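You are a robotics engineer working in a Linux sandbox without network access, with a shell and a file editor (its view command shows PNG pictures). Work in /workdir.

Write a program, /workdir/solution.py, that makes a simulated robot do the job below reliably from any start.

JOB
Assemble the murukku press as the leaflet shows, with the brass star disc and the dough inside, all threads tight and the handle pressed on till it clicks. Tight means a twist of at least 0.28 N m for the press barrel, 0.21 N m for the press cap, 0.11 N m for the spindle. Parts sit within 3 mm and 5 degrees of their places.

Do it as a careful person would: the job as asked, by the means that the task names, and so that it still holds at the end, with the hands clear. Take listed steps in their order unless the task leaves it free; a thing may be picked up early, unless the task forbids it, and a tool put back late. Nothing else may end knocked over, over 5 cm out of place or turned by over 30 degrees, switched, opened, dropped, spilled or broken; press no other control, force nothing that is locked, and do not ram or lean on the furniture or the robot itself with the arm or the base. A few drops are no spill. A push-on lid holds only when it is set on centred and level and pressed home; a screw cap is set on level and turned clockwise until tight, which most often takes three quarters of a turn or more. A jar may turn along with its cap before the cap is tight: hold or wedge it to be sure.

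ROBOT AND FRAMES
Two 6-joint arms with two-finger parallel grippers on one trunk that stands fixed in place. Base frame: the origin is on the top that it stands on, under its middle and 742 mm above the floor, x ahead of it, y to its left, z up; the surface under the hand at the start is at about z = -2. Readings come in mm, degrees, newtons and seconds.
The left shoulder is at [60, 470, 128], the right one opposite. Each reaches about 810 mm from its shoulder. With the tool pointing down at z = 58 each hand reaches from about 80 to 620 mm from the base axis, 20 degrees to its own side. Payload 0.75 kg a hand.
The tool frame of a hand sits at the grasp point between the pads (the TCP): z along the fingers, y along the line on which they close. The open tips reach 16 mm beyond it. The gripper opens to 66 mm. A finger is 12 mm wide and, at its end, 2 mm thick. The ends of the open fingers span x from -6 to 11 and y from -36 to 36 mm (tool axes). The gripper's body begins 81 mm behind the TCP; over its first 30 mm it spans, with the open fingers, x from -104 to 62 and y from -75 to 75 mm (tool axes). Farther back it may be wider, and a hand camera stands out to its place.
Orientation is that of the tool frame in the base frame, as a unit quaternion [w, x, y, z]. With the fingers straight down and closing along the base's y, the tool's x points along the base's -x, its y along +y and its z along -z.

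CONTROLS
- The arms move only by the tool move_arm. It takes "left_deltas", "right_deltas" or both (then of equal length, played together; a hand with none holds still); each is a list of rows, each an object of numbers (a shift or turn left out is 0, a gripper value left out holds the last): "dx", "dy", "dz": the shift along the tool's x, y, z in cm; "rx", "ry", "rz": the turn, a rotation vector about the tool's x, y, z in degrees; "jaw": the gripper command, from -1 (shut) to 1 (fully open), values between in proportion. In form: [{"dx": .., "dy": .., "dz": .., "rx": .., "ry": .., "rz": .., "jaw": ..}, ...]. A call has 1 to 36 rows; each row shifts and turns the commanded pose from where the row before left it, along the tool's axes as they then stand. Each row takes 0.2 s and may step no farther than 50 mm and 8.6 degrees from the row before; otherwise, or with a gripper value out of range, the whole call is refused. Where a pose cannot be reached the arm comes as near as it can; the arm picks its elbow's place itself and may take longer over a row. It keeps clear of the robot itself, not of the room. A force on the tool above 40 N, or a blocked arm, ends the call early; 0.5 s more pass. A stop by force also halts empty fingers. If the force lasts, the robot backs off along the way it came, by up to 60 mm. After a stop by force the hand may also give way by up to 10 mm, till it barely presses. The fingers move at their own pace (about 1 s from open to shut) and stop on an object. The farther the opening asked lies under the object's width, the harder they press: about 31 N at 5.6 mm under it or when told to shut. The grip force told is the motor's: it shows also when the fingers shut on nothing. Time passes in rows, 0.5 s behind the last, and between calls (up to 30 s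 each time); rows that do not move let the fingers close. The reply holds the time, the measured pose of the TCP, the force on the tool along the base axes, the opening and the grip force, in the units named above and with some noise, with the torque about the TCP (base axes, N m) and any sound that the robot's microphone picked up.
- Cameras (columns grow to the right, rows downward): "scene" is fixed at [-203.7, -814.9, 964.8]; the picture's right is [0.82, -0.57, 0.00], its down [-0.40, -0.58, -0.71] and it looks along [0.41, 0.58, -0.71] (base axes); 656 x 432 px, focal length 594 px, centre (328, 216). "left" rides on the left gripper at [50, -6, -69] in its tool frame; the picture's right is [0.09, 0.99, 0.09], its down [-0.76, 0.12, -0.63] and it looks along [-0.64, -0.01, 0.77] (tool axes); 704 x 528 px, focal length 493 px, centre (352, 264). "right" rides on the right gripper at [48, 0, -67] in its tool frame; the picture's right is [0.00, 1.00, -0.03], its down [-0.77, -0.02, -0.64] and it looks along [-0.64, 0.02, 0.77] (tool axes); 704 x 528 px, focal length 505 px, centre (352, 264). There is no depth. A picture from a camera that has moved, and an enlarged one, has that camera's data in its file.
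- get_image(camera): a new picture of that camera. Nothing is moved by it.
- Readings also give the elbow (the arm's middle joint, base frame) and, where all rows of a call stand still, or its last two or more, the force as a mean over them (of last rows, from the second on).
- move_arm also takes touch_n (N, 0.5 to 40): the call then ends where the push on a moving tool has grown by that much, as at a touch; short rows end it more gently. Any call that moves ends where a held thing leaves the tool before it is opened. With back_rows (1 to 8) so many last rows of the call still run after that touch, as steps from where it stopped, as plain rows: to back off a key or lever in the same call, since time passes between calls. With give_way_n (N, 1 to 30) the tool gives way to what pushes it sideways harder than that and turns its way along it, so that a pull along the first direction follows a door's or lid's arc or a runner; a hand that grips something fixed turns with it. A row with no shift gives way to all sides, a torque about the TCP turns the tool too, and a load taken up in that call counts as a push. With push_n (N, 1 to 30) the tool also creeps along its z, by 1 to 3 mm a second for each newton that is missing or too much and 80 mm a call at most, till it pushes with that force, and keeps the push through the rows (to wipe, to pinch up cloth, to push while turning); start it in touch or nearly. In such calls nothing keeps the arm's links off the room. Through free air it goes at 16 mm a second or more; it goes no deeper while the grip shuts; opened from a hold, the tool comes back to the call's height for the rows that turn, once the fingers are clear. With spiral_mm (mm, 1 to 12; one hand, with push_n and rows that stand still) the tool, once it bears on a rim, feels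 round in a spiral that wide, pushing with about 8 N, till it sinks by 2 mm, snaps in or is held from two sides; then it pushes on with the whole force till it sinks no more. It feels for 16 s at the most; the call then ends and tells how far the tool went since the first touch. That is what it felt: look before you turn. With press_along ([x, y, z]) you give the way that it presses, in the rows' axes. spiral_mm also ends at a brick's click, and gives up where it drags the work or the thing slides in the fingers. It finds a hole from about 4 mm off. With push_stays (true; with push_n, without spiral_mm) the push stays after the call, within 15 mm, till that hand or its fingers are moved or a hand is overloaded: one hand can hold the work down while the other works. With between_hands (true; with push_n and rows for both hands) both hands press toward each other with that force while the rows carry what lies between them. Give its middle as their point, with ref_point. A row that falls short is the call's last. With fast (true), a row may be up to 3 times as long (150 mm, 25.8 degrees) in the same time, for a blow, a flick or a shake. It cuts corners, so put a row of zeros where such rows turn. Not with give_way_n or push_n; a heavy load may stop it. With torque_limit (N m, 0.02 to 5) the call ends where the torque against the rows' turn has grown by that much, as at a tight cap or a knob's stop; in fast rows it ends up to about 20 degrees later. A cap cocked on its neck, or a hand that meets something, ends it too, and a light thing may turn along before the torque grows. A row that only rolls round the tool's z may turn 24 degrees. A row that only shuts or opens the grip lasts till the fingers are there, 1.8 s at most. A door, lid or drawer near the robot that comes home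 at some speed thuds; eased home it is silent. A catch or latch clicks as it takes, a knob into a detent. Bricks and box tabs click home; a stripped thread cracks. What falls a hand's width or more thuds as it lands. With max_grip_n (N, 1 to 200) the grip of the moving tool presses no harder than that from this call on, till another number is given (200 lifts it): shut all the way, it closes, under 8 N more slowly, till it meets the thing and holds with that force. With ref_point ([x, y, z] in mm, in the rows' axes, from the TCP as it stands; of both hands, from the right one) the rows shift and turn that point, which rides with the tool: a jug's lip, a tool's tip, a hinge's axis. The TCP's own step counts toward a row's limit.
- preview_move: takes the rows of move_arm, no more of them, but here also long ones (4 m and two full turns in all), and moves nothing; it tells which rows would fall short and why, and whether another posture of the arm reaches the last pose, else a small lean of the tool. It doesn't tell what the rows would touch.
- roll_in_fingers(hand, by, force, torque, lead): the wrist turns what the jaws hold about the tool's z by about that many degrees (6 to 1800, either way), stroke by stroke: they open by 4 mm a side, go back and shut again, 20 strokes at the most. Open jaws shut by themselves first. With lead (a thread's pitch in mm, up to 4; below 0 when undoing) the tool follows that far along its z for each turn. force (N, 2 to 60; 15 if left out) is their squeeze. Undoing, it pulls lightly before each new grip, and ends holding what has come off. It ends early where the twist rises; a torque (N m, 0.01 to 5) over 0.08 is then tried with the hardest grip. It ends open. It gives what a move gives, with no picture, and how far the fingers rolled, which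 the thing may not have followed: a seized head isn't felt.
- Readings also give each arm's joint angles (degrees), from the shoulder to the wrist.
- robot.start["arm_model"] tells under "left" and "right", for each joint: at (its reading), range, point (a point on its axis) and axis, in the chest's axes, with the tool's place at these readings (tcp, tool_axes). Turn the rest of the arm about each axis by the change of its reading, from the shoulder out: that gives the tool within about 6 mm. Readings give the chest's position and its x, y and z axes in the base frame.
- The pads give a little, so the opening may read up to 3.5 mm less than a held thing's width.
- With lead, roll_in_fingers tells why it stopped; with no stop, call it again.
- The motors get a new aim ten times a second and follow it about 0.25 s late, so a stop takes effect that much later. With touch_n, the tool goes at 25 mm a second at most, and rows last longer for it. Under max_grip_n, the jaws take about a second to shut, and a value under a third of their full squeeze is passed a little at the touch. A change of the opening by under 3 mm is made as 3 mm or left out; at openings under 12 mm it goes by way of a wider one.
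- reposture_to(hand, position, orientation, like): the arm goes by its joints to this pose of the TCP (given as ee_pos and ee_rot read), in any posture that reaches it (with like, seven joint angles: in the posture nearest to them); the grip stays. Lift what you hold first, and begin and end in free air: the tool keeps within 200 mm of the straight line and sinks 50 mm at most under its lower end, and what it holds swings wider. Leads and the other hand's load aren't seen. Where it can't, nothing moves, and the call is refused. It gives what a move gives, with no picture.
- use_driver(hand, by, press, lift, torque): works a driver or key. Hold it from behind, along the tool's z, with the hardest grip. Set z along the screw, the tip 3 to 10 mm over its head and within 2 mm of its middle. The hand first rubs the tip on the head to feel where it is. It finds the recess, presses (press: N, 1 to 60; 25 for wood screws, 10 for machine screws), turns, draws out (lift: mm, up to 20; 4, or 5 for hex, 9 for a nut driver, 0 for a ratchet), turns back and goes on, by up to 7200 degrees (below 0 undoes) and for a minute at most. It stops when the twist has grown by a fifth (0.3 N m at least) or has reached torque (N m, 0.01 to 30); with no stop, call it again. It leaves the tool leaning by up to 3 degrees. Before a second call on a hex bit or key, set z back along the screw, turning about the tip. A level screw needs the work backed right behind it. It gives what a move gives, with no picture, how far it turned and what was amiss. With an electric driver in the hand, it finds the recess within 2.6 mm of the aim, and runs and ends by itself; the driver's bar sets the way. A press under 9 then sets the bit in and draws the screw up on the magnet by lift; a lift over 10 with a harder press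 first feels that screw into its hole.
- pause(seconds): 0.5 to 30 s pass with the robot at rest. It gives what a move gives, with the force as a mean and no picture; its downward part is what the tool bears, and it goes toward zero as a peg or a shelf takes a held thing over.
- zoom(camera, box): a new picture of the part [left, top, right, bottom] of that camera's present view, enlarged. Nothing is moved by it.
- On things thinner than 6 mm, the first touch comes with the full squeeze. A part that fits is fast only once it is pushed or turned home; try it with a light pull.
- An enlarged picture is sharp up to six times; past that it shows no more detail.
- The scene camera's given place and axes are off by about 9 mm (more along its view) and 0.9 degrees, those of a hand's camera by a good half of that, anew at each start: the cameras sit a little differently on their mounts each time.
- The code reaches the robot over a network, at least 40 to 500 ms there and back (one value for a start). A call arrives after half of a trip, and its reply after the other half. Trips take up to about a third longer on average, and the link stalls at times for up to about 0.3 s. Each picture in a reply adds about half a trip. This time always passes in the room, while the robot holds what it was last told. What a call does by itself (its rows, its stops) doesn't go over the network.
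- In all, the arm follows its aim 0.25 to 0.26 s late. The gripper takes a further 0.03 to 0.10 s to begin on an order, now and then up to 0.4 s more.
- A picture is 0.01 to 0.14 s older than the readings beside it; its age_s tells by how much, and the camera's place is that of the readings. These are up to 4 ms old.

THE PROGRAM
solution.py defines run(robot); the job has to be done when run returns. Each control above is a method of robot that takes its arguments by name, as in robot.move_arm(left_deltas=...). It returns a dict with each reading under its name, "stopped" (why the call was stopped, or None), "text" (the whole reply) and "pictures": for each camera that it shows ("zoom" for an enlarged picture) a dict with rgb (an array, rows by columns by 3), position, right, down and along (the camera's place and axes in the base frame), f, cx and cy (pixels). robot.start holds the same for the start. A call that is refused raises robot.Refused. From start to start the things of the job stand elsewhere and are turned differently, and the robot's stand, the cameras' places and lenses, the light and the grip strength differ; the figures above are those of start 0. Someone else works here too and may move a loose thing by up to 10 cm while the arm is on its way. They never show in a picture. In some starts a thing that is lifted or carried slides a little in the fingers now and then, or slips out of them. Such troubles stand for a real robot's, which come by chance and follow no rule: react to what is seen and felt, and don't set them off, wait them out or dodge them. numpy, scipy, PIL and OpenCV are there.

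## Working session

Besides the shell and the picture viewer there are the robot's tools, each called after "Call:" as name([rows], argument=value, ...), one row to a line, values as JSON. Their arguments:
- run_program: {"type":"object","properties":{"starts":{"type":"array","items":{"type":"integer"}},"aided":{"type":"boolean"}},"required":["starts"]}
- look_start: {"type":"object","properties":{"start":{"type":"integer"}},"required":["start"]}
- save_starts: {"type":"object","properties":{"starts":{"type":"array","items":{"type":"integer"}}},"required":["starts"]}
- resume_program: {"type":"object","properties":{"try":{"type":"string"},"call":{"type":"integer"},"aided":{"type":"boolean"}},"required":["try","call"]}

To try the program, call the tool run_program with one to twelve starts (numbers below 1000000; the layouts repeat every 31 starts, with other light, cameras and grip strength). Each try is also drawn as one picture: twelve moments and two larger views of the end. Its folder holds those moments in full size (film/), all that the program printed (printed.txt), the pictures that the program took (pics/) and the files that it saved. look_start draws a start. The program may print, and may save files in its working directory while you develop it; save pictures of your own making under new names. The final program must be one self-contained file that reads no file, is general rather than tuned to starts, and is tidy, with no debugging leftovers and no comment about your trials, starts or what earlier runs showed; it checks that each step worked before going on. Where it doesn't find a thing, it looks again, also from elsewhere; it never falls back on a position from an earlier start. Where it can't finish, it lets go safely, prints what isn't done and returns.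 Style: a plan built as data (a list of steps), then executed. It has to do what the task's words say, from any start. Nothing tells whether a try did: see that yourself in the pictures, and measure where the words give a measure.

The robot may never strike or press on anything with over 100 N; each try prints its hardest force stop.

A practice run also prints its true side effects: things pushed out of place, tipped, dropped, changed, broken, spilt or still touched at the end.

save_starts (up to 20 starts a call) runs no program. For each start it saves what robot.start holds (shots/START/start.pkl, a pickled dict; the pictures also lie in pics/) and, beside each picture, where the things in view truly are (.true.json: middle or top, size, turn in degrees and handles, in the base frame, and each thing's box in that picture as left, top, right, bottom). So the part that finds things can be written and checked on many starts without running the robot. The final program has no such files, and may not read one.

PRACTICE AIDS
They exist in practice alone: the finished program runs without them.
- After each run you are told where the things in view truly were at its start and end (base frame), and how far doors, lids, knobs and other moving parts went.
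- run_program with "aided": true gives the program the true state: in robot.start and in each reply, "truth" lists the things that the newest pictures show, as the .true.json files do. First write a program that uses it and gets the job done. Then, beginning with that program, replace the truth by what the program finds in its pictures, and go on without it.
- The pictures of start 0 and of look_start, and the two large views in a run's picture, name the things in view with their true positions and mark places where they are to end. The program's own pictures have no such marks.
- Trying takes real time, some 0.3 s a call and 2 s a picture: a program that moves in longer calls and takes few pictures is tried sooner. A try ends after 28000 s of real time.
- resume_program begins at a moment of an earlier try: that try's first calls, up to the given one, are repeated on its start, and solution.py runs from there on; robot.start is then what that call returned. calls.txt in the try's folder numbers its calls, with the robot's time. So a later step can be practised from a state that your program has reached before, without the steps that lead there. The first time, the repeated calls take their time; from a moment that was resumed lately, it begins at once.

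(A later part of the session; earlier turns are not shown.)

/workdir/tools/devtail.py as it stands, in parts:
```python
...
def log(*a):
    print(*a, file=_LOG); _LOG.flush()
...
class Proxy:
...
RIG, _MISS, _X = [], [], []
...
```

```bash
cd /workdir && cat src/e_world.py; cat tools/devtail.py; cat tools/build.py; cat tools/show.sh
```

```text
# --------------------------------------------------------------------- world

PICTURE_SLACK = np.array([0.3, 0.3, 0.3, 0.06, 0.06, 0.06])     # what the arm's model leaves unexplained
SIGHTING_SLACK = np.array([0.2, 0.3, 0.3, 0.003])               # model errors: height, tilts, size
LAID_OUT, SEATED, LOOSE, ASKEW = (0.5, 0.1), (0.8, 0.3), (4, 4), (15, 20)   # slack of a part's height and lean
MOVED_COST = 50.0
CELL = 4.0


@dataclass(eq=False)
class Placement:
    """A part during a time in which it stays put."""
    part: Part
    pose: np.ndarray
    rest: float             # expected height above the table
    slack: tuple            # how far its height and its lean may be from that
    sightings: list = field(default_factory=list)

    @property
    def at(self):
        return self.pose[:3, 3]

    @property
    def yaw(self):
        return bearing(self.pose[:3, 0])


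class World:
    """Estimates the parts' poses, their scale, the table's height and the arms' errors together."""

    def __init__(self, arms):
        self.arms = arms
        self.table, self.scale = -4.0, 1.0
        self.placements = []
        self.current = {}
        self.mounted = {}                   # the parts of the press, and their heights at scale 1
        self.fixtures = np.zeros((0, 3))    # points on other things that stand in the way
        self.cost = 0.0

    def expect(self, part, T, rest, slack):
        """Begin a new placement of the part."""
        self.current[part] = Placement(part, T, rest, slack)
        self.placements = [p for p in self.placements if p.sightings or p in self.current.values()]
        self.placements.append(self.current[part])
        return self.current[part]

    def expect_press(self, axis):
        """The press has been handled, and stands near this point now."""
        for part, height in self.mounted.items():
            rest, topmost = self.scale * height, part is list(self.mounted)[-1]
            placed = pose((*axis[:2], self.table + rest), (0, 0, self.current[part].yaw))
            self.expect(part, placed, rest, LOOSE if topmost else SEATED)

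    def top_of(self, part):
        return apply(self.current[part].pose, self.scale * part.height * UP)

    def headroom(self, berth, but=None, floor=-1000.0):
        """A function that tells how far some points are above the floor and all things within berth."""
        def cells(points):
            return tuple(np.clip(np.round(points[:, :2] / CELL) + 200, 0, 399).astype(int).T)

        things = np.concatenate([self.fixtures] + [
            apply(placement.pose @ spun(turn), self.scale * part.cloud)
            for part, placement in self.current.items() if part is not but
            for turn in ((0, 40, 80) if part is TRIPOD and not placement.sightings else (0,))])
        tops = np.full((400, 400), floor)
        np.maximum.at(tops, cells(things), things[:, 2])
        tops = cv2.dilate(tops, cv2.getStructuringElement(cv2.MORPH_ELLIPSE, [2 * round(berth / CELL) + 1] * 2))
        return lambda points: np.min(points[:, 2] - tops[cells(points)])

    def hider(self, picture, part):
        """A test for the points that the other parts hide in the picture."""
        def hidden(points):
            covered = np.zeros(len(points), bool)
            for other in self.current.values():
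                if other.part is not part:
                    into = np.diag([1 / self.scale] * 3 + [1]) @ inverse(other.pose)
                    covered |= other.part.hides(apply(into, points), apply(into, picture.eye))
            return covered
        return hidden

    def spot(self, picture, part, guess, radius, expected=False):
        """The part's sighting within radius of guess, or None.

        A part that is expected there may also be in shade, mostly hidden, higher, lower or tilted.
        """
        hidden, best, shape, guesses = self.hider(picture, part), None, part, [guess]
        if expected:
            shape = replace(part, colour="any")
            guesses += [raised(guess, height) for height in (5, -5, 10)]
            guesses += [nudged(guess, np.r_[0, 0, 0, 11 * toward(a)]) for a in range(0, 360, 60)]
        places = (place for T in guesses
                  for place in likely_places(picture, shape, T, self.scale, radius, 1 if radius <= 30 else 3, hidden))
        for place in places:
            for farther in (0, -0.04, 0.04, -0.08, 0.08):
                start = pose(farther * (place[:3, 3] + part.height * UP - picture.eye)) @ place
                fits = [fit_part(picture, part, start, self.scale, (10, 10, 10, 2, 2, 10), hidden, within)
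                        for within in ((4, 1) if expected and not farther else (4,))]
                fit = max(fits, key=lambda fit: fit.quality if fit else 0)
                in_view = fit.in_view / (max(0.5, fit.exposed) if expected else 1) if fit else 0
                enough = 0.35 if expected and fit and fit.quality > SURE_FIT else 0.55
                if in_view > enough and (best is None or fit.quality > best.quality):
                    best = fit
                if in_view < 0.45 or not 0.45 < fit.quality < SURE_FIT:
                    break
            if expected and best and best.quality > SURE_FIT:
                break
        return best if best and best.quality > GOOD_FIT else None

    def discover(self, picture, part, rest):
        """A full sighting of the part anywhere at this height, apart from the other parts; or None."""
        sighting = self.spot(picture, part, pose((300, 0, self.table + rest)), 510)
        if sighting and sighting.in_view > 0.7 and all(np.linalg.norm(other.at - sighting.pose[:3, 3]) > 25
                                                       for other in self.current.values() if other.part is not part):
            return sighting
        return None

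    def drift(self, picture, part):
        """How far the part has been nudged along the table, if enough of it shows."""
        placed = self.current[part].pose
        fit = fit_outline(picture, lambda eye: part.outline(eye, True), placed, self.scale,
                          (2, 2, 0.1, 0.05, 0.05, 0.05), (12, 8, 5, 3, 2.5), self.hider(picture, part))
        plain = fit is not None and len(fit.points) > 30 and fit.quality > 0.7
        return (fit.pose - placed)[:3, 3] * (1, 1, 0) if plain else np.zeros(3)

    def between_fingers(self, picture, part, guess):
        """Where an upright part stands between the open fingers, within a few mm of guess."""
        fit = fit_part(picture, part, guess, self.scale, (3, 3, 1.5, 0.05, 0.05, 5))
        return (fit.pose if fit and fit.quality > 0.7 else guess)[:3, 3]

    def misses(self, picture, part):
        """Whether the picture shows the part's place without the part."""
        fit = fit_outline(picture, lambda eye: part.outline(eye, True), self.current[part].pose, self.scale,
                          (2, 2, 2, 1, 1, 1), (12, 8, 5, 3.5), self.hider(picture, part))
        return fit is not None and len(fit.points) > 30 and fit.quality < 0.45

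    def observe(self, picture, wanted, within=np.inf):
        """Find the wanted parts anywhere, and known ones within a distance near their places; returns those seen."""
        sightings = {}
        for part in PARTS:
            known = self.current.get(part)
            if known and (any(sighting.picture is picture for sighting in known.sightings)
                          or part not in wanted and np.linalg.norm(self.top_of(part) - picture.eye) > within):
                continue
            sighting = known and self.spot(picture, part, known.pose, 30, part in wanted)
            if not sighting and part in wanted:
                rest = known.rest if known else part.rest
                sighting = self.discover(picture, part, rest)
                if sighting:
                    self.expect(part, sighting.pose, rest, max(LOOSE, known.slack) if known else LAID_OUT)
            if sighting:
                sightings[part] = sighting
        picture.shed()
        self.record(sightings)
        return sightings

    def record(self, sightings):
        """Take in one picture's sightings; one that contradicts the rest marks a moved part."""
        for part, sighting in sightings.items():
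            self.current[part].sightings.append(sighting)
        allowed, suspects = self.cost + MOVED_COST + 10 * len(sightings), list(sightings)
        while suspects and self.adjust() > allowed:
            part = min(suspects, key=self.cost_without_newest)
            suspects.remove(part)
            old = self.current[part]
            new = self.expect(part, sightings[part].pose, old.rest, max(LOOSE, old.slack))
            new.sightings.append(old.sightings.pop())
            if not suspects:
                self.adjust()

    def cost_without_newest(self, part):
        sightings = self.current[part].sightings
        newest = sightings.pop()
        cost = self.adjust()
        sightings.append(newest)
        return cost

    def adjust(self):
        """Bundle adjustment over all sightings; returns the remaining cost."""
        pictures = list(dict.fromkeys(s.picture for p in self.placements for s in p.sightings))
        slots, size = {}, 2
        for owner in [*self.arms, *self.placements, *pictures]:
            width = len(ERROR_SPREAD) if isinstance(owner, Arm) else 6
            slots[owner] = np.arange(size, size + width)
            size += width
        for _ in range(8):
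            normal, pull, cost = np.zeros((size, size)), np.zeros(size), 0.0
            for columns, jacobian, miss in self.conditions(slots, pictures):
                normal[np.ix_(columns, columns)] += jacobian.T @ jacobian
                pull[columns] += jacobian.T @ miss
                cost += miss @ miss
            step = np.linalg.solve(normal + 1e-4 * np.eye(size), pull)
            self.table += step[0]
            self.scale += step[1]
            for arm in self.arms:
                arm.errors = arm.errors + step[slots[arm]]
            for placement in self.placements:
                placement.pose = nudged(placement.pose, step[slots[placement]])
            for picture in pictures:
                picture.slack = picture.slack + step[slots[picture]]
            self.cost = cost - step @ pull
            if step @ pull < 0.5:
                break
        for picture in pictures:
            picture.camera = nudged(picture.arm.camera_at(picture.q)[0], picture.slack)
        return self.cost

    def conditions(self, slots, pictures):
        """Weighted linear conditions (columns, jacobian, miss) on a step of all unknowns."""
        def prior(columns, miss, spread):
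            return columns, np.diag(1 / np.asarray(spread, float)), np.asarray(miss) / spread

        yield prior([0, 1], [-4 - self.table, 1 - self.scale], (6, 0.06))
        for arm in self.arms:
            yield prior(slots[arm], -arm.errors, ERROR_SPREAD)
        camera_steps = {}
        for picture in pictures:
            camera, camera_steps[picture] = picture.arm.camera_at(picture.q)
            picture.camera = nudged(camera, picture.slack)
            yield prior(slots[picture], -picture.slack, PICTURE_SLACK)
        for placement in self.placements:
            own = slots[placement]
            height, lean = placement.slack
            lean = max(lean, 1.0) if placement.part is SPINDLE else lean
            yield prior(own[3:], np.cross(placement.pose[:3, 2], UP) / RAD, (lean, lean, 30))
            gap = self.table + placement.rest - placement.at[2]
            yield [0, own[2]], np.array([[-1.0, 1.0]]) / height, np.array([gap]) / height
            for sighting in placement.sightings:
                picture = sighting.picture
                by_part, by_camera, by_scale, miss = self.edge_conditions(placement, sighting)
                yield (np.r_[own, slots[picture], slots[picture.arm], 1],
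                       np.c_[by_part, by_camera, by_camera @ camera_steps[picture], by_scale], miss)

    def edge_conditions(self, placement, sighting):
        """A sighting's edges boiled down to seven conditions, allowing for model errors."""
        picture, root = sighting.picture, np.sqrt(sighting.weights)[:, None]
        points = self.facing_like(placement, sighting)
        miss = ((sighting.uv - picture.project(points)) * sighting.normals).sum(1) * root[:, 0]
        rate = picture.edge_gradient(points, sighting.normals) * root

        def about(origin):
            return np.c_[rate, np.cross(points - origin, rate) * RAD, ((points - origin) * rate).sum(1)]

        by_part, by_camera, central = about(placement.at), -about(picture.eye), about(points.mean(0))
        basis = np.linalg.qr(central)[0].T
        errors = basis @ central[:, [2, 3, 4, 6]] * SIGHTING_SLACK
        whiten = np.linalg.solve(np.linalg.cholesky(np.eye(7) + errors @ errors.T), basis)
        return whiten @ by_part[:, :6], whiten @ by_camera[:, :6], whiten @ by_part[:, 6] / self.scale, whiten @ miss

    def facing_like(self, placement, sighting):
        """The sighting's points on the placed part, turned by its symmetry to face as they did."""
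        turn = bearing(placement.pose[:3, :3].T @ sighting.pose[:3, 0])
        if placement.part.period:
            turn -= wrapped(turn, placement.part.period)
        return apply(placement.pose @ spun(turn), self.scale * sighting.points)
# ---- development harness
import pickle as _pk, os as _os, sys as _sys, json as _js, time as _tm, traceback as _tb, io as _io
np.set_printoptions(suppress=True, linewidth=200, precision=2)
_LOG = open('log.txt', 'w')
def log(*a):
    print(*a, file=_LOG); _LOG.flush()
exec(open('/workdir/tools/common.py').read())
class Proxy:
    def __init__(s, robot, n=0):
        s.r, s.n, s.start, s.Refused, s.truth, s.t0 = robot, n, robot.start, robot.Refused, {}, _tm.time()
        s.note(robot.start)
    def note(s, o):
        for t in o.get('truth') or []:
            b = s.truth.get(t['name']); held = [TN[a.load.part.name] for a in (RIG[0].arms if RIG else []) if a.load]
            if b and 'centre' in t and t['name'] not in held and np.abs(np.subtract(t['centre'], b['centre'])).max() > 2.5: log('  MOVED', t['name'], b['centre'], t['centre'], t.get('tilt'))
            s.truth[t['name']] = t
    def __getattr__(s, name):
        def call(**kw):
            s.n += 1
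            o = getattr(s.r, name)(**kw); s.note(o)
            h = kw.get('hand') or ('left' if 'left_deltas' in kw else 'right')
            opts = {k: (len(v) if k.endswith('deltas') else v) for k, v in kw.items() if k not in ('position', 'orientation', 'like')}
            if h + '_ee_pos' in o:
                std = ('time', 'left_', 'right_', 'chest', 'left joints allow', 'right joints allow')
                extra = [l for l in o['text'].split('\n') if l and not l.startswith(std)]
                log(f"   #{s.n} t{o['time']:.0f} {name[:6]} {opts} p{o[h+'_ee_pos']} F{o[h+'_contact_force']} M{o[h+'_ft_torque']} o{o[h+'_opening']} g{o[h+'_grip_force']}", 'STOP:' + str(o['stopped']) if o['stopped'] else '', extra or '')
            else: log(f"   #{s.n} {name} {opts}", o.get('text', '')[:200] if name == 'preview_move' else '')
            return o
        return call
_IMS = {}
def _im(f, near):
    f = f if _os.path.exists(f) and f.startswith('/workdir/runs') else _os.path.join(_os.path.dirname(near), _os.path.basename(f))
    o = cv2.imread(f, -1); _IMS[id(o)] = (f, o); return o
class _P(_pk.Pickler):
    def persistent_id(s, o):
        if isinstance(o, Proxy): return ('robot',)
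        if isinstance(o, np.ndarray) and o.dtype == np.uint8 and o.size > 100000:
            if id(o) not in _IMS:
                _IMS[id(o)] = (_os.path.abspath(f'im_{len(_IMS)}.png'), o); cv2.imwrite(_IMS[id(o)][0], o)
            return ('image', _IMS[id(o)][0])
        if isinstance(o, Part) and o in PARTS: return ('part', o.name)
        if isinstance(o, type) and globals().get(o.__name__) is o and o.__module__ == Arm.__module__: return ('class', o.__name__)
def save(rig, name):
    for p in rig.world.placements:
        for x in p.sightings: x.picture.shed()
    n = rig.left.robot.n
    _P(open(f'ck_{n:04d}_{name}.pkl', 'wb')).dump((n, rig)); log('== checkpoint', name, n, 'real %.0f s' % (_tm.time() - rig.left.robot.t0))
def load(f, proxy):
    class U(_pk.Unpickler):
        def persistent_load(s, i): return proxy if i[0] == 'robot' else _im(i[1], f) if i[0] == 'image' else globals()[i[1]] if i[0] == 'class' else next(p for p in PARTS if p.name == i[1])
    n, rig = U(open(f, 'rb')).load()
    if proxy: proxy.n = n
    return rig
_observe = World.observe
def _obs(self, picture, *a, **k):
    n = list(self.placements); t = _tm.process_time(); S = _observe(self, picture, *a, **k)
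    log('  seen', ' '.join(f'{p.name}:{v.quality:.2f}/{v.in_view:.1f}' for p, v in S.items()), '| cost %.1f s %.3f table %.1f' % (self.cost, self.scale, self.table), 'new', [p.part.name for p in self.placements if p not in n], 'slack', picture.slack, '%.1fs' % (_tm.process_time() - t))
    if getattr(picture, 'n', 0) and getattr(RIG[0], 'done', 0):
        if a and a[0] and a[0][0] not in S:
            log('  MISSED', a[0][0].name, picture.n); _MISS.append(1)
            if len(_MISS) < 5: RIG[0].missed = (picture, a[0][0]); save(RIG[0], 'miss'); del RIG[0].missed
        L = picture.arm.load
        overlay(picture, [(p, self.current[p].pose) for p in self.current if p in S or p in (a[0] if a else ())] + ([(L.part, picture.arm.tool @ L.pose)] if L else []), self.scale, 'obs')
    return S
World.observe = _obs
_look = Arm.look
def _lk(self):
    p = _look(self); p.n = self.robot.n; return p
Arm.look = _lk
_settle = Arm.settle
def _st(self, target, point=FINGERTIP, *a, **k):
    n = self.robot.n; r = _settle(self, target, point, *a, **k)
    log('  settled', self.robot.n - n, 'calls, miss', difference(self.tool @ pose(point), target @ pose(point)), 'sag', self.sag); return r
Arm.settle = _st
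def report(rig):
    TP = true_poses(list(rig.left.robot.truth.values()))
    for a in rig.arms: log(a.side, a.errors)
    for p in rig.world.current.values(): log(' ', p.part.name, len(p.sightings), p.at, 'tilt %.1f' % tilt_of(p.pose), difference(p.pose, TP[p.part])[:3] if p.part in TP else '')
def truth(rig, *names):
    for n in names: log('  TRUE', rig.left.robot.truth.get(TN[n]))
def run(robot):
    proxy = Proxy(robot)
    try:
        t0 = robot.start.get('time', 0) or robot.start.get('t', 0)
        if RESUME and 'time' not in robot.start: t0 = robot.pause(seconds=0.5)['time'] - 0.8; _X.append(1)
        rig = load(RESUME[min(RESUME, key=lambda t: abs(t - t0))], proxy) if RESUME and t0 > 1 else Rig(proxy); RIG.append(rig); proxy.n += len(_X)
        if 'script' in globals(): return script(rig)
        for number, step in list(enumerate(PLAN))[getattr(rig, 'done', 0):STOP]:
            log('=====', number, step[0])
            ok = carry_out(proxy, rig, *step); rig.done = number + 1
            if not ok:
                print('Not done:', step[0]); log('GIVE UP'); give_up(proxy, rig); return
            if number == 0: report(rig)
            if proxy.truth or number == 0: save(rig, f's{number}')
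        print('ok', proxy.n, 'calls; real %.0f s' % (_tm.time() - proxy.t0))
    except Exception:
        log(_tb.format_exc()); _print(_tb.format_exc()[-300:])
RIG, _MISS, _X = [], [], []
_print = print
def print(*a, **k):
    if 'file' not in k: log('!!', *a)
    _print(*(str(x)[:130] if 'file' not in k else x for x in a), **k)
_ml = Arm.measure_load
_fp = fit_outline
_FITS = []
def fit_outline(*a, **k):
    f = _fp(*a, **k); _FITS.append(round(f.quality, 2) if f else 0); return f
def _m(self, p):
    _FITS.clear(); b = self.load.pose; r = _ml(self, p); L = self.load
    log('  LOAD', L.part.name, 'foot', L.foot, 'lean', L.pose[:2, 2] / RAD, 'moved', L.foot - b[:3, 3], 'q', _FITS[0], max(_FITS), len(_FITS), 'vs truth', _vs(L.part, self.tool @ L.pose)); return r
Arm.measure_load = _m
def _vs(part, T):
    TP = true_poses(list(RIG[0].left.robot.truth.values()))
    return (apply(T, part.height / 2 * UP) - apply(TP[part], part.height / 2 * UP), RIG[0].left.robot.truth[TN[part.name]]['tilt']) if part in TP else ''
_ins = Rig.inspect
def _i(self, part, h, axis, *a):
    r = _ins(self, part, h, axis, *a); P = self.world.current[part]
    log('  INSPECT', part.name, 'proud %.2f tilt %.1f' % (r, tilt_of(P.pose)), P.at, 'moved', (P.at - axis)[:2], 'vs truth', _vs(part, P.pose), 'tripod yaw', self.left.robot.truth.get('press tripod', {}).get('yaw')); return r
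Rig.inspect = _i
_dip = Arm.dip
def _d(self, point, depth, force):
    p = apply(self.tool, point); _dip(self, point, depth, force); log('  DIP %.1f' % depth, apply(self.tool, point) - p)
Arm.dip = _d
_tw = Arm.twist
_TW = []
def _t(self, seconds=0.0):
    r = _tw(self, seconds); _TW.append(('m%.2f' if seconds else '%.2f') % r); return r
Arm.twist = _t
_tts = turn_to_stop
def turn_to_stop(arm, *a):
    p, r0 = arm.tool[:3, 3], arm.rolled; r = _tts(arm, *a); log('  STROKE', r, '%.0f..%.0f' % (r0, arm.rolled), p, arm.tool[:3, 3] - p, arm.opening, ' '.join(_TW).replace('0.', '.')); _TW.clear(); return r
def overlay(picture, items, s, name):
    im = cv2.resize(picture.rgb, None, fx=1, fy=1)
    for part, T in items: draw(im, picture, part, T, s, r=1)
    cv2.imwrite(f'ov_{picture.n:04d}_{name}.jpg', im[..., ::-1])
def scene(rig, at, half=90):
    r = rig.left.robot; p = Picture(SCENE0[0] if SCENE0 else r.get_image(camera='scene')['pictures']['scene'])
    if not SCENE0: SCENE0.append(dict(rgb=p.rgb, f=p.f, cx=p.centre[0]+.5, cy=p.centre[1]+.5, position=p.eye, right=p.camera[:3,0], down=p.camera[:3,1], along=p.camera[:3,2]))
    c = p.project(np.array(at, float)); h = half * p.pixels_per_mm(np.array(at, float))
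    r.zoom(camera='scene', box=[int(max(0, c[0]-1.5*h)), int(max(0, c[1]-h)), int(min(p.rgb.shape[1], c[0]+1.5*h)), int(min(p.rgb.shape[0], c[1]+h))])
SCENE0 = []
_ls = likeliest_shift
def likeliest_shift(m):
    r = _ls(m)
    if m: log('  LANDED', m[-1], 'next', r[:2])
    return r
_roll = Arm.roll
def _r(self, angle, pace):
    p = self.tool[:3, 3]; _roll(self, angle, pace)
    if self.load and angle: log('  TURNIN', angle, self.tool[:3, 3] - p)
Arm.roll = _r
_note = Proxy.note
_Y = {}
def _n(s, o):
    _note(s, o); T = {t['name']: t for t in o.get('truth') or []}
    for a, b, k in (('press tripod', 'press barrel', 4), ('press barrel', 'press cap', 8), ('press cap', 'spindle', 10)):
        if a in T and b in T and RIG:
            y = T[b]['yaw'] - T[a]['yaw']
            if getattr(RIG[0], 'done', 0) > k and b in _Y and abs(wrapped(y - _Y[b])) > 1.5: log('  TURNED', b, wrapped(y - _Y[b]), 'at', s.n, 'twists', _TW[-2:])
            elif getattr(RIG[0], 'done', 0) > k and b in _Y: continue
            _Y[b] = y
Proxy.note = _n
_drift = World.drift
def _dr(self, picture, part):
    _FITS.clear(); r = _drift(self, picture, part); L = picture.arm.load
    log('  DRIFT', r[:2], _FITS, 'offset', apply(picture.arm.tool, L.foot) - self.top_of(part) - r); return r
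World.drift = _dr
_load = load
def load(f, proxy):
    rig = _load(f, proxy)
    if not hasattr(rig, 'site'):
        rig.site = [p for p in rig.world.placements if p.part is TRIPOD][-1].at.copy()
        for a, p in zip(rig.arms, rig.overview): a.first_picture = p
    return rig
_bf = World.between_fingers
def _b(self, picture, part, guess):
    fit = fit_part(picture, part, guess, self.scale, (3, 3, 1.5, 0.05, 0.05, 5)); r = _bf(self, picture, part, guess)
    log('  BETWEEN', part.name, (fit.pose - guess)[:3, 3] if fit else None, 'q %.2f n %d' % (fit.quality, len(fit.points)) if fit else '', 'in tool', apply(inverse(picture.arm.tool), r + self.scale * GRIPS[part].level * UP))
    if fit: overlay(picture, [(part, fit.pose)], self.scale, 'btw')
    return r
World.between_fingers = _b
import sys,glob
# build.py final | build.py dev [ck=GLOB] [stop=N] [script=FILE]
src=''.join(open(f).read() for f in sorted(glob.glob('/workdir/src/[a-j]_*.py')))
if sys.argv[1]=='final': out=src.rstrip()+'\n'
else:
    o=dict(a.split('=') for a in sys.argv[2:])
    import os,re
    ck={}
    for g in (o['ck'].split(',') if 'ck' in o else []):
        f=glob.glob('/workdir/runs/'+g)[0]; n=int(re.search(r'ck_(\d+)',f)[1])
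        ck[[float(l.split()[1]) for l in open(os.path.dirname(f)+'/calls.txt') if l.split()[0]==str(n)][0]]=f
    out=src+f'\nRESUME={ck!r}\nSTOP={o.get("stop",99)}\n'+open('/workdir/tools/devtail.py').read()+(open(o['script']).read() if 'script' in o else '')
    print(ck)
compile(out,'solution.py','exec');open('/workdir/solution.py','w').write(out)
#!/bin/bash
# show.sh RUN_startN FROMSTEP [calls] : log from a step on
f=$(ls -d /workdir/runs/$1)/log.txt
sed -n "/^===== ${2:-0} /,/^===== ${TO:-99} /p" $f | grep -v "^   #.*\(get_image\|zoom\)" | grep -v "^  File\|^    [a-z~^]\|^     \|^Traceback" | { if [ -z "$3" ]; then grep -v "^   #.*[^']$" ; else cat; fi; } | sed "s/move_a {'\(left\|right\)_deltas': /mv /; s/ sag \[.*//; s/ slack \[[^]]*\]//; s/array//; s/  */ /g; s/\[ /[/g; s/ 0\./ ./g; s/-0\./-./g" | cut -c1-${W:-200}
```

```bash
cd /workdir && W=170 tools/show.sh 051_start48 9 | head -70; echo ------; W=170 TO=7 tools/show.sh 051_start44 6 | head -40
```

```text
===== 9 set the spindle into the cap
 seen spindle:0.92/1.0 | cost 236.3 s 1.047 table -7.2 new [] .4s
 settled 1 calls, miss [1.35 -.07 -.05 .37 -.24 -.11]
 settled 4 calls, miss [-.35 .46 -.65 .02 .06 -.06]
 LOAD spindle foot [-1.04 -.27 88.74] lean [1.01 .05] moved [-.97 .08 -.48] q .9 .9 2 vs truth (([4.22, .4 , 1.79]), 3)
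 seen cap:0.87/1.0 | cost 240.0 s 1.047 table -7.2 new [] .5s
 LOAD spindle foot [-1.02 -.26 88.64] lean [0.99 .15] moved [0.02 .02 -.1 ] q .9 .9 2 vs truth (([4.18, -.16, .94]), 0)
 settled 13 calls, miss [0.41 -1.01 6.34 -.25 -.03 -.04]
 LOAD spindle foot [-1.06 -.27 88.74] lean [1.01 .25] moved [-.04 -.01 .1 ] q .78 .8 64 vs truth (([4.11, .18, 1.28]), 0)
 DRIFT [0.19 1.16] [0.92] offset [0.18 -2.19 6.24]
 settled 3 calls, miss [-.07 -.35 6.94 -.43 .14 -.16]
 LOAD spindle foot [-1.02 -.24 88.67] lean [1. .24] moved [0.03 .03 -.07] q .81 .84 64 vs truth (([3.94, .23, 1.05]), 1)
 DRIFT [0.32 .94] [0.95] offset [-.16 -.12 7.01]
 DIP 10.7 [0.97 3.11 -10.7 ]
 TURNIN 310 [0.26 .19 -2.51]
 MOVED spindle [153.0, -74.0, 228.0] [152.0, -80.0, 203.0] 1
 seen spindle:0.86/1.0 | cost 244.6 s 1.047 table -7.2 new [] .6s
 INSPECT spindle proud -4.83 tilt 1.6 [153.28 -82.76 166.42] moved [-2.39 -3.79] vs truth (([1.98, -5.08, 15.4 ]), 0) tripod yaw 3.0
== checkpoint s9 431 real 1217 s
===== 10 screw the spindle tight
!! screw the spindle tight: the spindle has been moved
!! screw the spindle tight: the spindle has been moved
!! screw the spindle tight: the spindle has been moved
!! screw the spindle tight: the spindle has been moved
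!! screw the spindle tight: the spindle has been moved
!! screw the spindle tight: the spindle has been moved
!! Not done: screw the spindle tight
GIVE UP
------
===== 6 lay the piston on the dough
 seen piston:0.96/1.0 | cost 183.7 s .993 table -5.3 new [] .4s
 settled 0 calls, miss [1.37 -.23 -.01 .16 -.14 -.13]
 settled 1 calls, miss [-.1 .05 -.04 -.36 .34 .03]
 LOAD piston foot [2.94 -.09 26.58] lean [0.61 .14] moved [0.19 .43 -.41] q .98 .98 2 vs truth (([-2.05, -1.77, 2.02]), 1)
 seen tripod:0.87/0.7 barrel:0.96/0.9 | cost 184.5 s .993 table -5.3 new [] .7s
 LOAD piston foot [2.88 -.05 31.27] lean [0.73 -.27] moved [-.05 .04 4.69] q .4 .95 4 vs truth (([-1.42, -1.58, 1.7 ]), 1)
 settled 1 calls, miss [-.59 -.19 7.02 -.12 .06 .22]
 LOAD piston foot [2.97 -.01 31.02] lean [0.58 -.2 ] moved [0.08 .04 -.25] q .92 .92 2 vs truth (([-1.83, -1.25, 2.08]), 0)
 DRIFT [-.3 -.03] [0.9] offset [-.34 -.22 7.27]
!! lay the piston on the dough: stopped in row 13 (right hand): the held thing left the tool; the commanded pose is now the measured one
 seen tripod:0.86/0.6 | cost 185.3 s .993 table -5.4 new [] 1.2s
 MISSED piston 265
== checkpoint miss 265 real 765 s
 seen tripod:0.91/0.6 | cost 187.1 s .993 table -5.3 new [] 1.2s
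 MISSED piston 268
== checkpoint miss 268 real 773 s
 seen tripod:0.91/0.6 | cost 187.6 s .993 table -5.3 new [] 1.2s
 MISSED piston 270
== checkpoint miss 270 real 778 s
 seen | cost 187.6 s .993 table -5.3 new [] .7s
 MISSED piston 272
== checkpoint miss 272 real 783 s
 seen tripod:0.85/0.8 barrel:0.99/0.6 | cost 193.3 s .993 table -5.3 new [] 2.2s
 MISSED piston 274
 seen cap:0.95/0.6 | cost 196.7 s .993 table -5.3 new [] 1.4s
 MISSED piston 276
 seen | cost 196.7 s .993 table -5.3 new [] .5s
 MISSED piston 278
 seen tripod:0.85/0.8 barrel:0.99/0.6 | cost 201.1 s .993 table -5.4 new [] 2.1s
 MISSED piston 280
 seen | cost 201.1 s .993 table -5.4 new [] .8s
 MISSED piston 282
 seen | cost 201.1 s .993 table -5.4 new [] .7s
 MISSED piston 284
 seen tripod:0.82/0.7 barrel:0.98/0.7 | cost 218.3 s .993 table -5.4 new [] 2.3s
 MISSED piston 286
 seen tripod:0.85/0.7 | cost 220.8 s .993 table -5.3 new [] 1.5s
 MISSED piston 288
!! lay the piston on the dough: the piston is not to be seen
```

```bash
cd /workdir && for d in runs/049_* runs/050_* runs/051_*; do echo "$(basename $d) $(sed -n '/^===== 9 /,/^===== 10 /p' $d/log.txt | grep -E 'DRIFT|DIP|TURNIN 310|INSPECT|!!' | sed 's/  */ /g; s/\[ /[/g; s/DRIFT.*offset/off/; s/ moved.*//; s/INSPECT spindle//; s/ tilt\( [0-9.]*\).*/ tilt\1/; s/TURNIN 310/T/; s/DIP [0-9.]*/D/' | tr '\n' ' ' | cut -c1-330)"; done
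```

```text
049_start0  off [0.75 1.2 5.94]  off [-1.65 -2.39 6.39]  off [-0.18 -0.91 7.51]  D [-0.09 -0.36 -13.41]  T [0.82 0.83 -3.34]   proud -5.86 tilt 0.3 
049_start13  off [-0.14 -1.17 7.14]  D [-0.57 -0.56 -7.93]  T [-0.47 1.2 -4.43]   proud -0.57 tilt 0.4 
049_start2 
049_start20 
049_start26  off [-0.64 -0.44 7.46]  D [0.08 -0.83 -6.89]  T [1.27 0.75 -3.43]   proud -0.12 tilt 0.4 
049_start27  off [-1.02 -2.52 5.56]  off [0.11 -0.22 6.47]  off [0.05 -0.39 6.24]  D [-0.67 -0.24 -9.96]  T [-0.6 1.56 -4. ]   proud -4.58 tilt 0.6 
049_start28  off [0.22 -1.69 5.14]  D [-0.7 0.1 -2.99]  T [0.28 1.35 -4.36]   proud 1.48 tilt 0.2 
049_start29 !! set the spindle into the cap: stopped in row 5 (right hand): the held thing left the tool; the commanded pose is now the measured one !! set the spindle into the cap: stopped in row 5 (right hand): the held thing left the tool; the commanded pose is now the measured one  off [-0.67 -1.45 6.23]  D [1.44 1.59 -10.9 ]  T [0.88 0
049_start30  off [0.06 -1.66 6.92]  D [-0.57 0.38 -9.54]  T [0.4 0.85 -4.16]   proud -3.09 tilt 0.3 
049_start32  off [1.58 0.25 4.26]  off [0.06 -0.52 6.17]  D [0.71 1.22 -9.53]  T [-0.32 0.5 -3.79]   proud -4.50 tilt 0.4 
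049_start4  off [0.07 -1.28 5.74]  D [0.61 0.68 -5.53]  T [1.39 0.64 -4.86]   proud 0.22 tilt 0.3 
049_start9  off [1.17 0.84 4.22]  off [-1.22 -1.65 5.75]  off [-1.14 -1.3 7.18]  D [0.38 -1.59 -7.55]  T [-0.2 2.36 -3.52]   proud -0.73 tilt 0.3 
050_start13  off [-0.83 -1.85 5.59]  off [-0.26 -0.5 7.35]  D [0.43 0.75 -7.93]  T [1.27 -0.35 -4.94]   proud -0.30 tilt 0.4 
050_start2  off [-0.34 -1.19 5.93]  D [0.12 0.2 -10.72]  T [0.21 -0.28 -3.43]   proud -6.68 tilt 0.4 
050_start20  off [-0.68 -2.22 5.96]  D [-0.02 0.33 -8.5 ]  T [0.8 0.76 -4.19]   proud -2.09 tilt 0.4 
050_start26  off [-0.08 -1.94 6.49]  off [-0.74 -0.48 6.29]  D [0.34 0.01 -8.62]  T [0.2 0.43 -3.97]   proud -2.85 tilt 0.2 
050_start30  off [-0.6 -1.36 6.19]  D [0.67 0.99 -8.58]  T [0.64 0.42 -4.56]   proud -3.06 tilt 0.5 
050_start33  off [1.75 1.47 6.27]  off [-0.59 -0.92 6.65]  D [0.55 1.39 -10.33]  T [-0.34 0.07 -4.46]   proud -5.98 tilt 0.6 
050_start34  off [-0.23 -1.66 6.9 ]  D [-0.05 0.41 -9.26]  T [0.6 0.67 -5.59]   proud -3.88 tilt 0.2 
050_start35  off [-0.27 -1.62 6.01]  D [-0.67 -0.19 -5.91]  T [-0.75 1.17 -4.55]   proud -0.70 tilt 0.2 
050_start36  off [-3.73 -4.44 6.24]  off [1.7 1.54 6.81]  off [-2.25 -2.83 6.14]  D [1.74 1.36 -10.15]  T [1.1 0.1 -3.78]   proud -4.96 tilt 0.2 
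050_start37  off [-0.3 -1.76 5.67]  D [-0.53 -0.31 -6.46]  T [1.14 0.37 -4.67]   proud -1.45 tilt 0.2 
050_start38  off [0.19 -1.97 7.25]  D [-1.03 0.03 -7.46]  T [0.49 1.06 -4.32]   proud -0.30 tilt 0.3 
050_start4  off [-0.18 -1.59 5.33]  D [-0.04 0.87 -5.16]  T [1.08 0.61 -4.75]   proud -0.24 tilt 0.2 
051_start39  off [0.23 -1.92 6.2 ]  off [-0.84 -0.18 6.53]  D [0.33 -0.86 -8.02]  T [1.3 0.66 -4.11]   proud -1.11 tilt 0.2 
051_start40  off [-0.28 -1.03 5.5 ]  D [-0.23 -0.81 -7.1 ]  T [-0. 1.18 -4.19]   proud -0.42 tilt 0.3 
051_start41  off [-0.48 -1.37 4.88]  D [0.74 0.19 -8.29]  T [0.3 0.55 -3.44]   proud -4.14 tilt 0.2 
051_start42  off [-0.04 -1.39 4.67]  off [0.07 -0.86 5.81]  D [1.38 1.3 -6.75]  T [-0.42 0.32 -4. ]   proud -2.80 tilt 0.3 
051_start43  off [-0.16 -1.68 7.43]  D [-0.39 2.66 -10.56]  T [0.2 0.6 -4.88]   proud -5.11 tilt 0.2 
051_start44 
051_start45  off [-0.4 -1.64 6.14]  off [-0.41 -0.72 6.13]  D [0.89 1.46 -6.67]  T [1.48 -0.49 -3.74]   proud 2.58 tilt 0.5 
051_start46  off [-0.83 -2. 7.83]  off [0.21 -1.11 5.4 ]  D [-0.36 -0.55 -6.11]  T [-0.59 0.34 -3.91]   proud -1.24 tilt 0.2 
051_start47  off [-0.63 -1.85 5.19]  off [-0.09 -0.79 6.5 ]  D [-0.23 -1.27 -6.54]  T [1.57 0.92 -4.59]   proud 0.95 tilt 0.3 
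051_start48  off [0.18 -2.19 6.24]  off [-0.16 -0.12 7.01]  D [0.97 3.11 -10.7 ]  T [0.26 0.19 -2.51]   proud -4.83 tilt 1.6 
051_start49  off [-0.72 -1.73 5.23]  D [0.71 -0.21 -5.42]  T [0.32 0.74 -4.3 ]   proud -0.06 tilt 0.4 
051_start50  off [-0.18 -0.99 6.15]  D [-0.21 0.02 -5.71]  T [0.99 0.62 -4.15]   proud 0.25 tilt 0.3 
```

```bash
cd /workdir && W=190 TO=10 tools/show.sh 051_start48 9 c | tail -28; grep -n "^SPINDLE\|^CAP" -A6 src/b_shapes.py; ls runs/051_start48/ runs/051_start48/pics | grep -v "^im_\|^ck_\|json" | tail -50 | tr '\n' ' '
```

```text
 #414 t863 mv 2} p[156.6, -89.3, 274.0] F[6.0, 18.4, 8.1] M[-.13, .11, .04] o24.0 g33.0 
 #415 t864 mv 2} p[158.9, -90.0, 273.7] F[-1.3, -.5, -9.1] M[0.12, -.14, -.05] o24.0 g32.3 
 #416 t866 mv 2} p[157.5, -89.7, 274.2] F[0.5, -1.4, -9.8] M[0.23, -.23, -.05] o24.0 g32.9 
 #417 t867 mv 2} p[156.5, -89.4, 274.5] F[-2.9, -9.5, -7.1] M[0.12, -.11, -.02] o24.0 g33.0 
 #418 t869 mv 2} p[158.5, -89.5, 274.5] F[-3.3, -6.7, -3.2] M[-.33, .02, -.05] o24.0 g33.1 
 #419 t870 mv 2} p[158.3, -89.4, 274.5] F[-1.3, -8.1, -4.4] M[-.15, -.07, -.04] o24.0 g33.2 
 settled 13 calls, miss [0.41 -1.01 6.34 -.25 -.03 -.04]
 LOAD spindle foot [-1.06 -.27 88.74] lean [1.01 .25] moved [-.04 -.01 .1 ] q .78 .8 64 vs truth (([4.11, .18, 1.28]), 0)
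 DRIFT [0.19 1.16] [0.92] offset [0.18 -2.19 6.24]
 #421 t873 mv 3} p[158.6, -87.6, 275.4] F[-3.0, -18.3, -12.5] M[0.31, -.2, -.07] o24.0 g33.3 
 #422 t874 mv 2} p[157.9, -89.1, 275.0] F[0.1, -3.7, -1.0] M[0.28, -.12, .03] o24.0 g33.5 
 #423 t876 mv 2} p[157.7, -87.9, 274.5] F[-3.4, -17.0, -9.6] M[-.29, -.06, .04] o24.0 g32.9 
 #424 t877 mv 2} p[158.2, -87.2, 275.3] F[-3.0, -9.9, -7.1] M[-.35, .09, .02] o24.0 g33.0 
 settled 3 calls, miss [-.07 -.35 6.94 -.43 .14 -.16]
 LOAD spindle foot [-1.02 -.24 88.67] lean [1. .24] moved [0.03 .03 -.07] q .81 .84 64 vs truth (([3.94, .23, 1.05]), 1)
 DRIFT [0.32 .94] [0.95] offset [-.16 -.12 7.01]
 #426 t882 mv 11} p[159.2, -82.3, 264.7] F[-1.7, -4.7, -1.7] M[0.27, -.19, -.07] o24.2 g33.2 
 DIP 10.7 [0.97 3.11 -10.7 ]
 #427 t887 mv 21} p[159.5, -82.0, 262.3] F[0.0, 4.1, 4.6] M[-.23, .1, .05] o24.2 g32.8 
 TURNIN 310 [0.26 .19 -2.51]
 MOVED spindle [153.0, -74.0, 228.0] [152.0, -80.0, 203.0] 1
 #428 t888 mv 2, 'max_grip_n': 200.0} p[159.8, -82.1, 262.4] F[-1.7, -7.2, -3.7] M[0.33, .02, .03] o45.1 g0.1 
 #429 t890 mv 2} p[160.1, -82.7, 261.7] F[2.8, 14.9, 9.2] M[-.31, .04, -.04] o45.1 g0.1 
 #430 t898 mv 31} p[156.7, -93.9, 319.8] F[-4.5, -12.6, -12.2] M[0.25, -.14, -.1] o45.1 g0.1 
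 seen spindle:0.86/1.0 | cost 244.6 s 1.047 table -7.2 new [] .6s
 INSPECT spindle proud -4.83 tilt 1.6 [153.28 -82.76 166.42] moved [-2.39 -3.79] vs truth (([1.98, -5.08, 15.4 ]), 0) tripod yaw 3.0
== checkpoint s9 431 real 1217 s
===== 10 screw the spindle tight
196:CAP = Part(
197-    "cap", [Tube(0, 31.7, 0, 11.5, "oO", 0.7), Tube(5.25, 13.0, 11.5, 27.1, "I")],
198-    [Prism(6, 16.1, 11.5, 27.1, 30)],
199-    60, 32.0, 27.1, 4.0, "brass", (24.0, 11.5))
200:SPINDLE = Part(
201-    "spindle", [Tube(0, 4.85, 35, 69.2, "s"), Tube(0, 11.8, 69.2, 85.2, "oOs"),
202-                Tube(0, 3.45, 85.2, 95, "s")], [],
203-    0, 12.0, 98.0, 4.0, "steel", (8.0, 85.2))
204-HANDLE = Part(
205-    "handle", [Tube(0, 10.7, 0, 16.9, "O")],
206-    [Block((33.1 * end, 0, 8.65), (22.7, 7.7, 8.65), 4.3) for end in (1, -1)],
135_left.png 137_left.png 150_left.png 152_left.png 158_left.png 160_left.png 166_right.png 169_right.png 196_right.png 218_right.png 244_right.png 258_right.png 261_left.png 265_left.png 267_left.png 277_left.png 279_left.png 293_left.png 302_right.png 306_right.png 308_right.png 314_right.png 316_right.png 319_right.png 327_right.png 330_right.png 332_right.png 340_right.png 342_right.png 345_right.png 347_right.png 351_right.png 354_right.png 377_right.png 397_right.png 419_right.png 434_right.png 438_right.png 440_right.png 449_right.png 451_right.png 467_right.png 472_right.png 478_right.png 482_right.png 486_right.png 490_right.png 494_right.png 498_right.png 502_right.png 
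```

```bash
cd /workdir && grep -E "^ *42[5-8] " runs/051_start48/calls.txt | cut -c1-400; ls runs/051_start48 | grep -v "^im_\|^ov_" | tr '\n' ' '; cat tools/common.py | head -40
```

```text
425 877.6 s get_image
426 881.7 s move_arm
427 886.9 s move_arm
428 888.5 s move_arm
calls.txt ck_0046_s0.pkl ck_0064_s1.pkl ck_0089_s2.pkl ck_0136_s3.pkl ck_0222_s4.pkl ck_0263_s5.pkl ck_0286_s6.pkl ck_0309_s7.pkl ck_0389_s8.pkl ck_0431_s9.pkl film film.png log.txt pics printed.txt solution.py np.set_printoptions(suppress=True,linewidth=200,precision=2)
TN={'tripod':'press tripod','star disc':'star disc','barrel':'press barrel','dough':'dough roll','piston':'piston','cap':'press cap','spindle':'spindle','handle':'wooden handle'}
def true_poses(truth):
    T={t['name']:t for t in truth};out={}
    for p in PARTS:
        t=T.get(TN[p.name])
        if t is None: continue
        P=pose([*t['centre'][:2],t['foot_top_z'][0]],(0,0,t['yaw']))
        if p is TRIPOD: P=P@pose((0,-18.2*t['size'][0]/146.7,0))
        out[p]=P
    return out
def draw(im,pic,part,T,s,col=(0,255,255),r=0):
    P,_=part.outline(apply(inverse(T),pic.eye)/s)
    for u in pic.project(apply(T,s*P)).clip(-9,2000):
        cv2.circle(im,(int(round(u[0])),int(round(u[1]))),r,col,-1)
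    return im
```

```bash
cd /workdir && cat > tmp/s_tr.py <<'EOF'
_n2 = Proxy.note
def _n3(s, o):
    _n2(s, o); T = {t['name']: t for t in o.get('truth') or []}
    if RIG and RIG[0].right.load: log('  TR', [(k[-4:], T[k]['centre'], T[k].get('tilt'), T[k].get('foot_top_z')) for k in ('spindle', 'press cap', 'press tripod') if k in T])
Proxy.note = _n3
EOF
python tools/build.py dev ck='051_start48/ck_*_s8*' stop=10 script=tmp/s_tr.py
```

```text
{807.4: '/workdir/runs/051_start48/ck_0389_s8.pkl'}
```

Call:
resume_program(try="051_start48", call=389, aided=true)

```text
start 48: the program ran to its end; ended at 887 s after 33 calls; force stops 0; side effects: none; picture: runs/052_start48/film.png
truly, at the start (base frame, mm): press tripod middle [216.0, -23.0, 33.0], turned 43.0 degrees; star disc middle [172.0, 233.0, 6.0], turned -88.0 degrees; dough roll middle [296.0, 330.0, 27.0], turned -138.0 degrees; piston middle [202.0, -261.0, 10.0], turned 134.0 degrees; press barrel middle [317.0, 225.0, 41.0], turned -109.0 degrees; press cap middle [377.0, -212.0, 11.0], turned -105.0 degrees; spindle middle [395.0, -330.0, 48.0], turned -157.0 degrees; wooden handle middle [247.0, -360.0, 6.0], turned 49.0 degrees; murukku press leaflet middle [539.0, -3.0, 125.0], turned -86.0 degrees; disc tray middle [246.0, 275.0, -1.0], turned -90.0 degrees; noodle disc middle [175.0, 322.0, 6.0], turned -90.0 degrees; spindle tray middle [305.0, -295.0, 11.0], turned -75.0 degrees
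truly, at the end (base frame, mm): press tripod middle [152.0, -60.0, 33.0], turned 4.0 degrees; dough roll middle [152.0, -79.0, 96.0], turned 118.0 degrees; press barrel middle [153.0, -79.0, 110.0], turned -99.0 degrees; press cap middle [153.0, -79.0, 161.0], turned -64.0 degrees; spindle middle [153.0, -79.0, 223.0], turned 103.0 degrees; wooden handle middle [247.0, -360.0, 6.0], turned 49.0 degrees; disc tray middle [246.0, 275.0, -1.0], turned -90.0 degrees; noodle disc middle [175.0, 322.0, 6.0], turned -90.0 degrees; spindle tray middle [305.0, -295.0, 11.0], turned -75.0 degrees; murukku press leaflet middle [539.0, -3.0, 125.0], turned -86.0 degrees
ok 422 calls; real 83 s
```

```bash
cd /workdir && W=230 TO=10 tools/show.sh 052_start48 9 c | tail -18
```

```text
 #415 t866 mv 2} p[157.1, -89.0, 277.1] F[6.2, 18.3, 8.0] M[0.04, .1, .05] o24.1 g33.0 
 settled 4 calls, miss [-.5 -1.09 6.55 -.29 .14 -.05]
 TR [('ndle', [151.0, -79.0, 232.0], 1, [181.0, 284.0]), (' cap', [152.0, -79.0, 161.0], 0, [147.0, 175.0]), ('ipod', [151.0, -60.0, 33.0], 0, [-7.0, 74.0])]
 LOAD spindle foot [0.97 -.35 90.89] lean [0.39 .28] moved [0.02 .04 -.01] q .81 .82 64 vs truth (([4.54, .4 , 1.58]), 1)
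 DRIFT [0.24 .93] [0.93] offset [-.49 -.83 6.57]
 TR [('ndle', [152.0, -78.0, 228.0], 0, [176.0, 279.0]), (' cap', [152.0, -78.0, 162.0], 0, [147.0, 176.0]), ('ipod', [151.0, -60.0, 33.0], 0, [-7.0, 74.0])]
 #417 t871 mv 11} p[157.8, -87.5, 271.8] F[0.8, -.2, 12.2] M[0.2, .14, -.05] o24.1 g32.6 
 DIP 10.2 [0.56 .3 -5.39]
 TR [('ndle', [153.0, -78.0, 223.0], 0, [172.0, 275.0]), (' cap', [153.0, -78.0, 162.0], 0, [147.0, 176.0]), ('ipod', [152.0, -60.0, 33.0], 0, [-7.0, 74.0])]
 #418 t876 mv 21} p[159.5, -87.5, 267.0] F[1.9, 3.1, 13.0] M[-.16, .33, .05] o24.1 g32.9 
 TURNIN 310 [1.73 -.05 -4.95]
 #419 t877 mv 2, 'max_grip_n': 200.0} p[158.9, -85.9, 264.9] F[-2.9, -13.9, -8.0] M[0.31, .01, .04] o45.1 g0.1 
 #420 t879 mv 2} p[159.0, -85.9, 264.9] F[0.3, -2.7, -3.3] M[0.06, .06, .03] o45.1 g0.1 
 #421 t887 mv 31} p[157.2, -93.4, 316.6] F[-.7, -3.9, -5.9] M[0.02, -.04, -.07] o45.1 g0.0 
 seen spindle:0.79/1.0 | cost 237.9 s 1.047 table -7.2 new [] 2.0s
 INSPECT spindle proud 1.12 tilt .2 [156.74 -78.44 172.39] moved [1.05 .52] vs truth (([3.76, .76, 1.39]), 0) tripod yaw 4.0
== checkpoint s9 422 real 83 s
!! ok 422 calls; real 83 s
```

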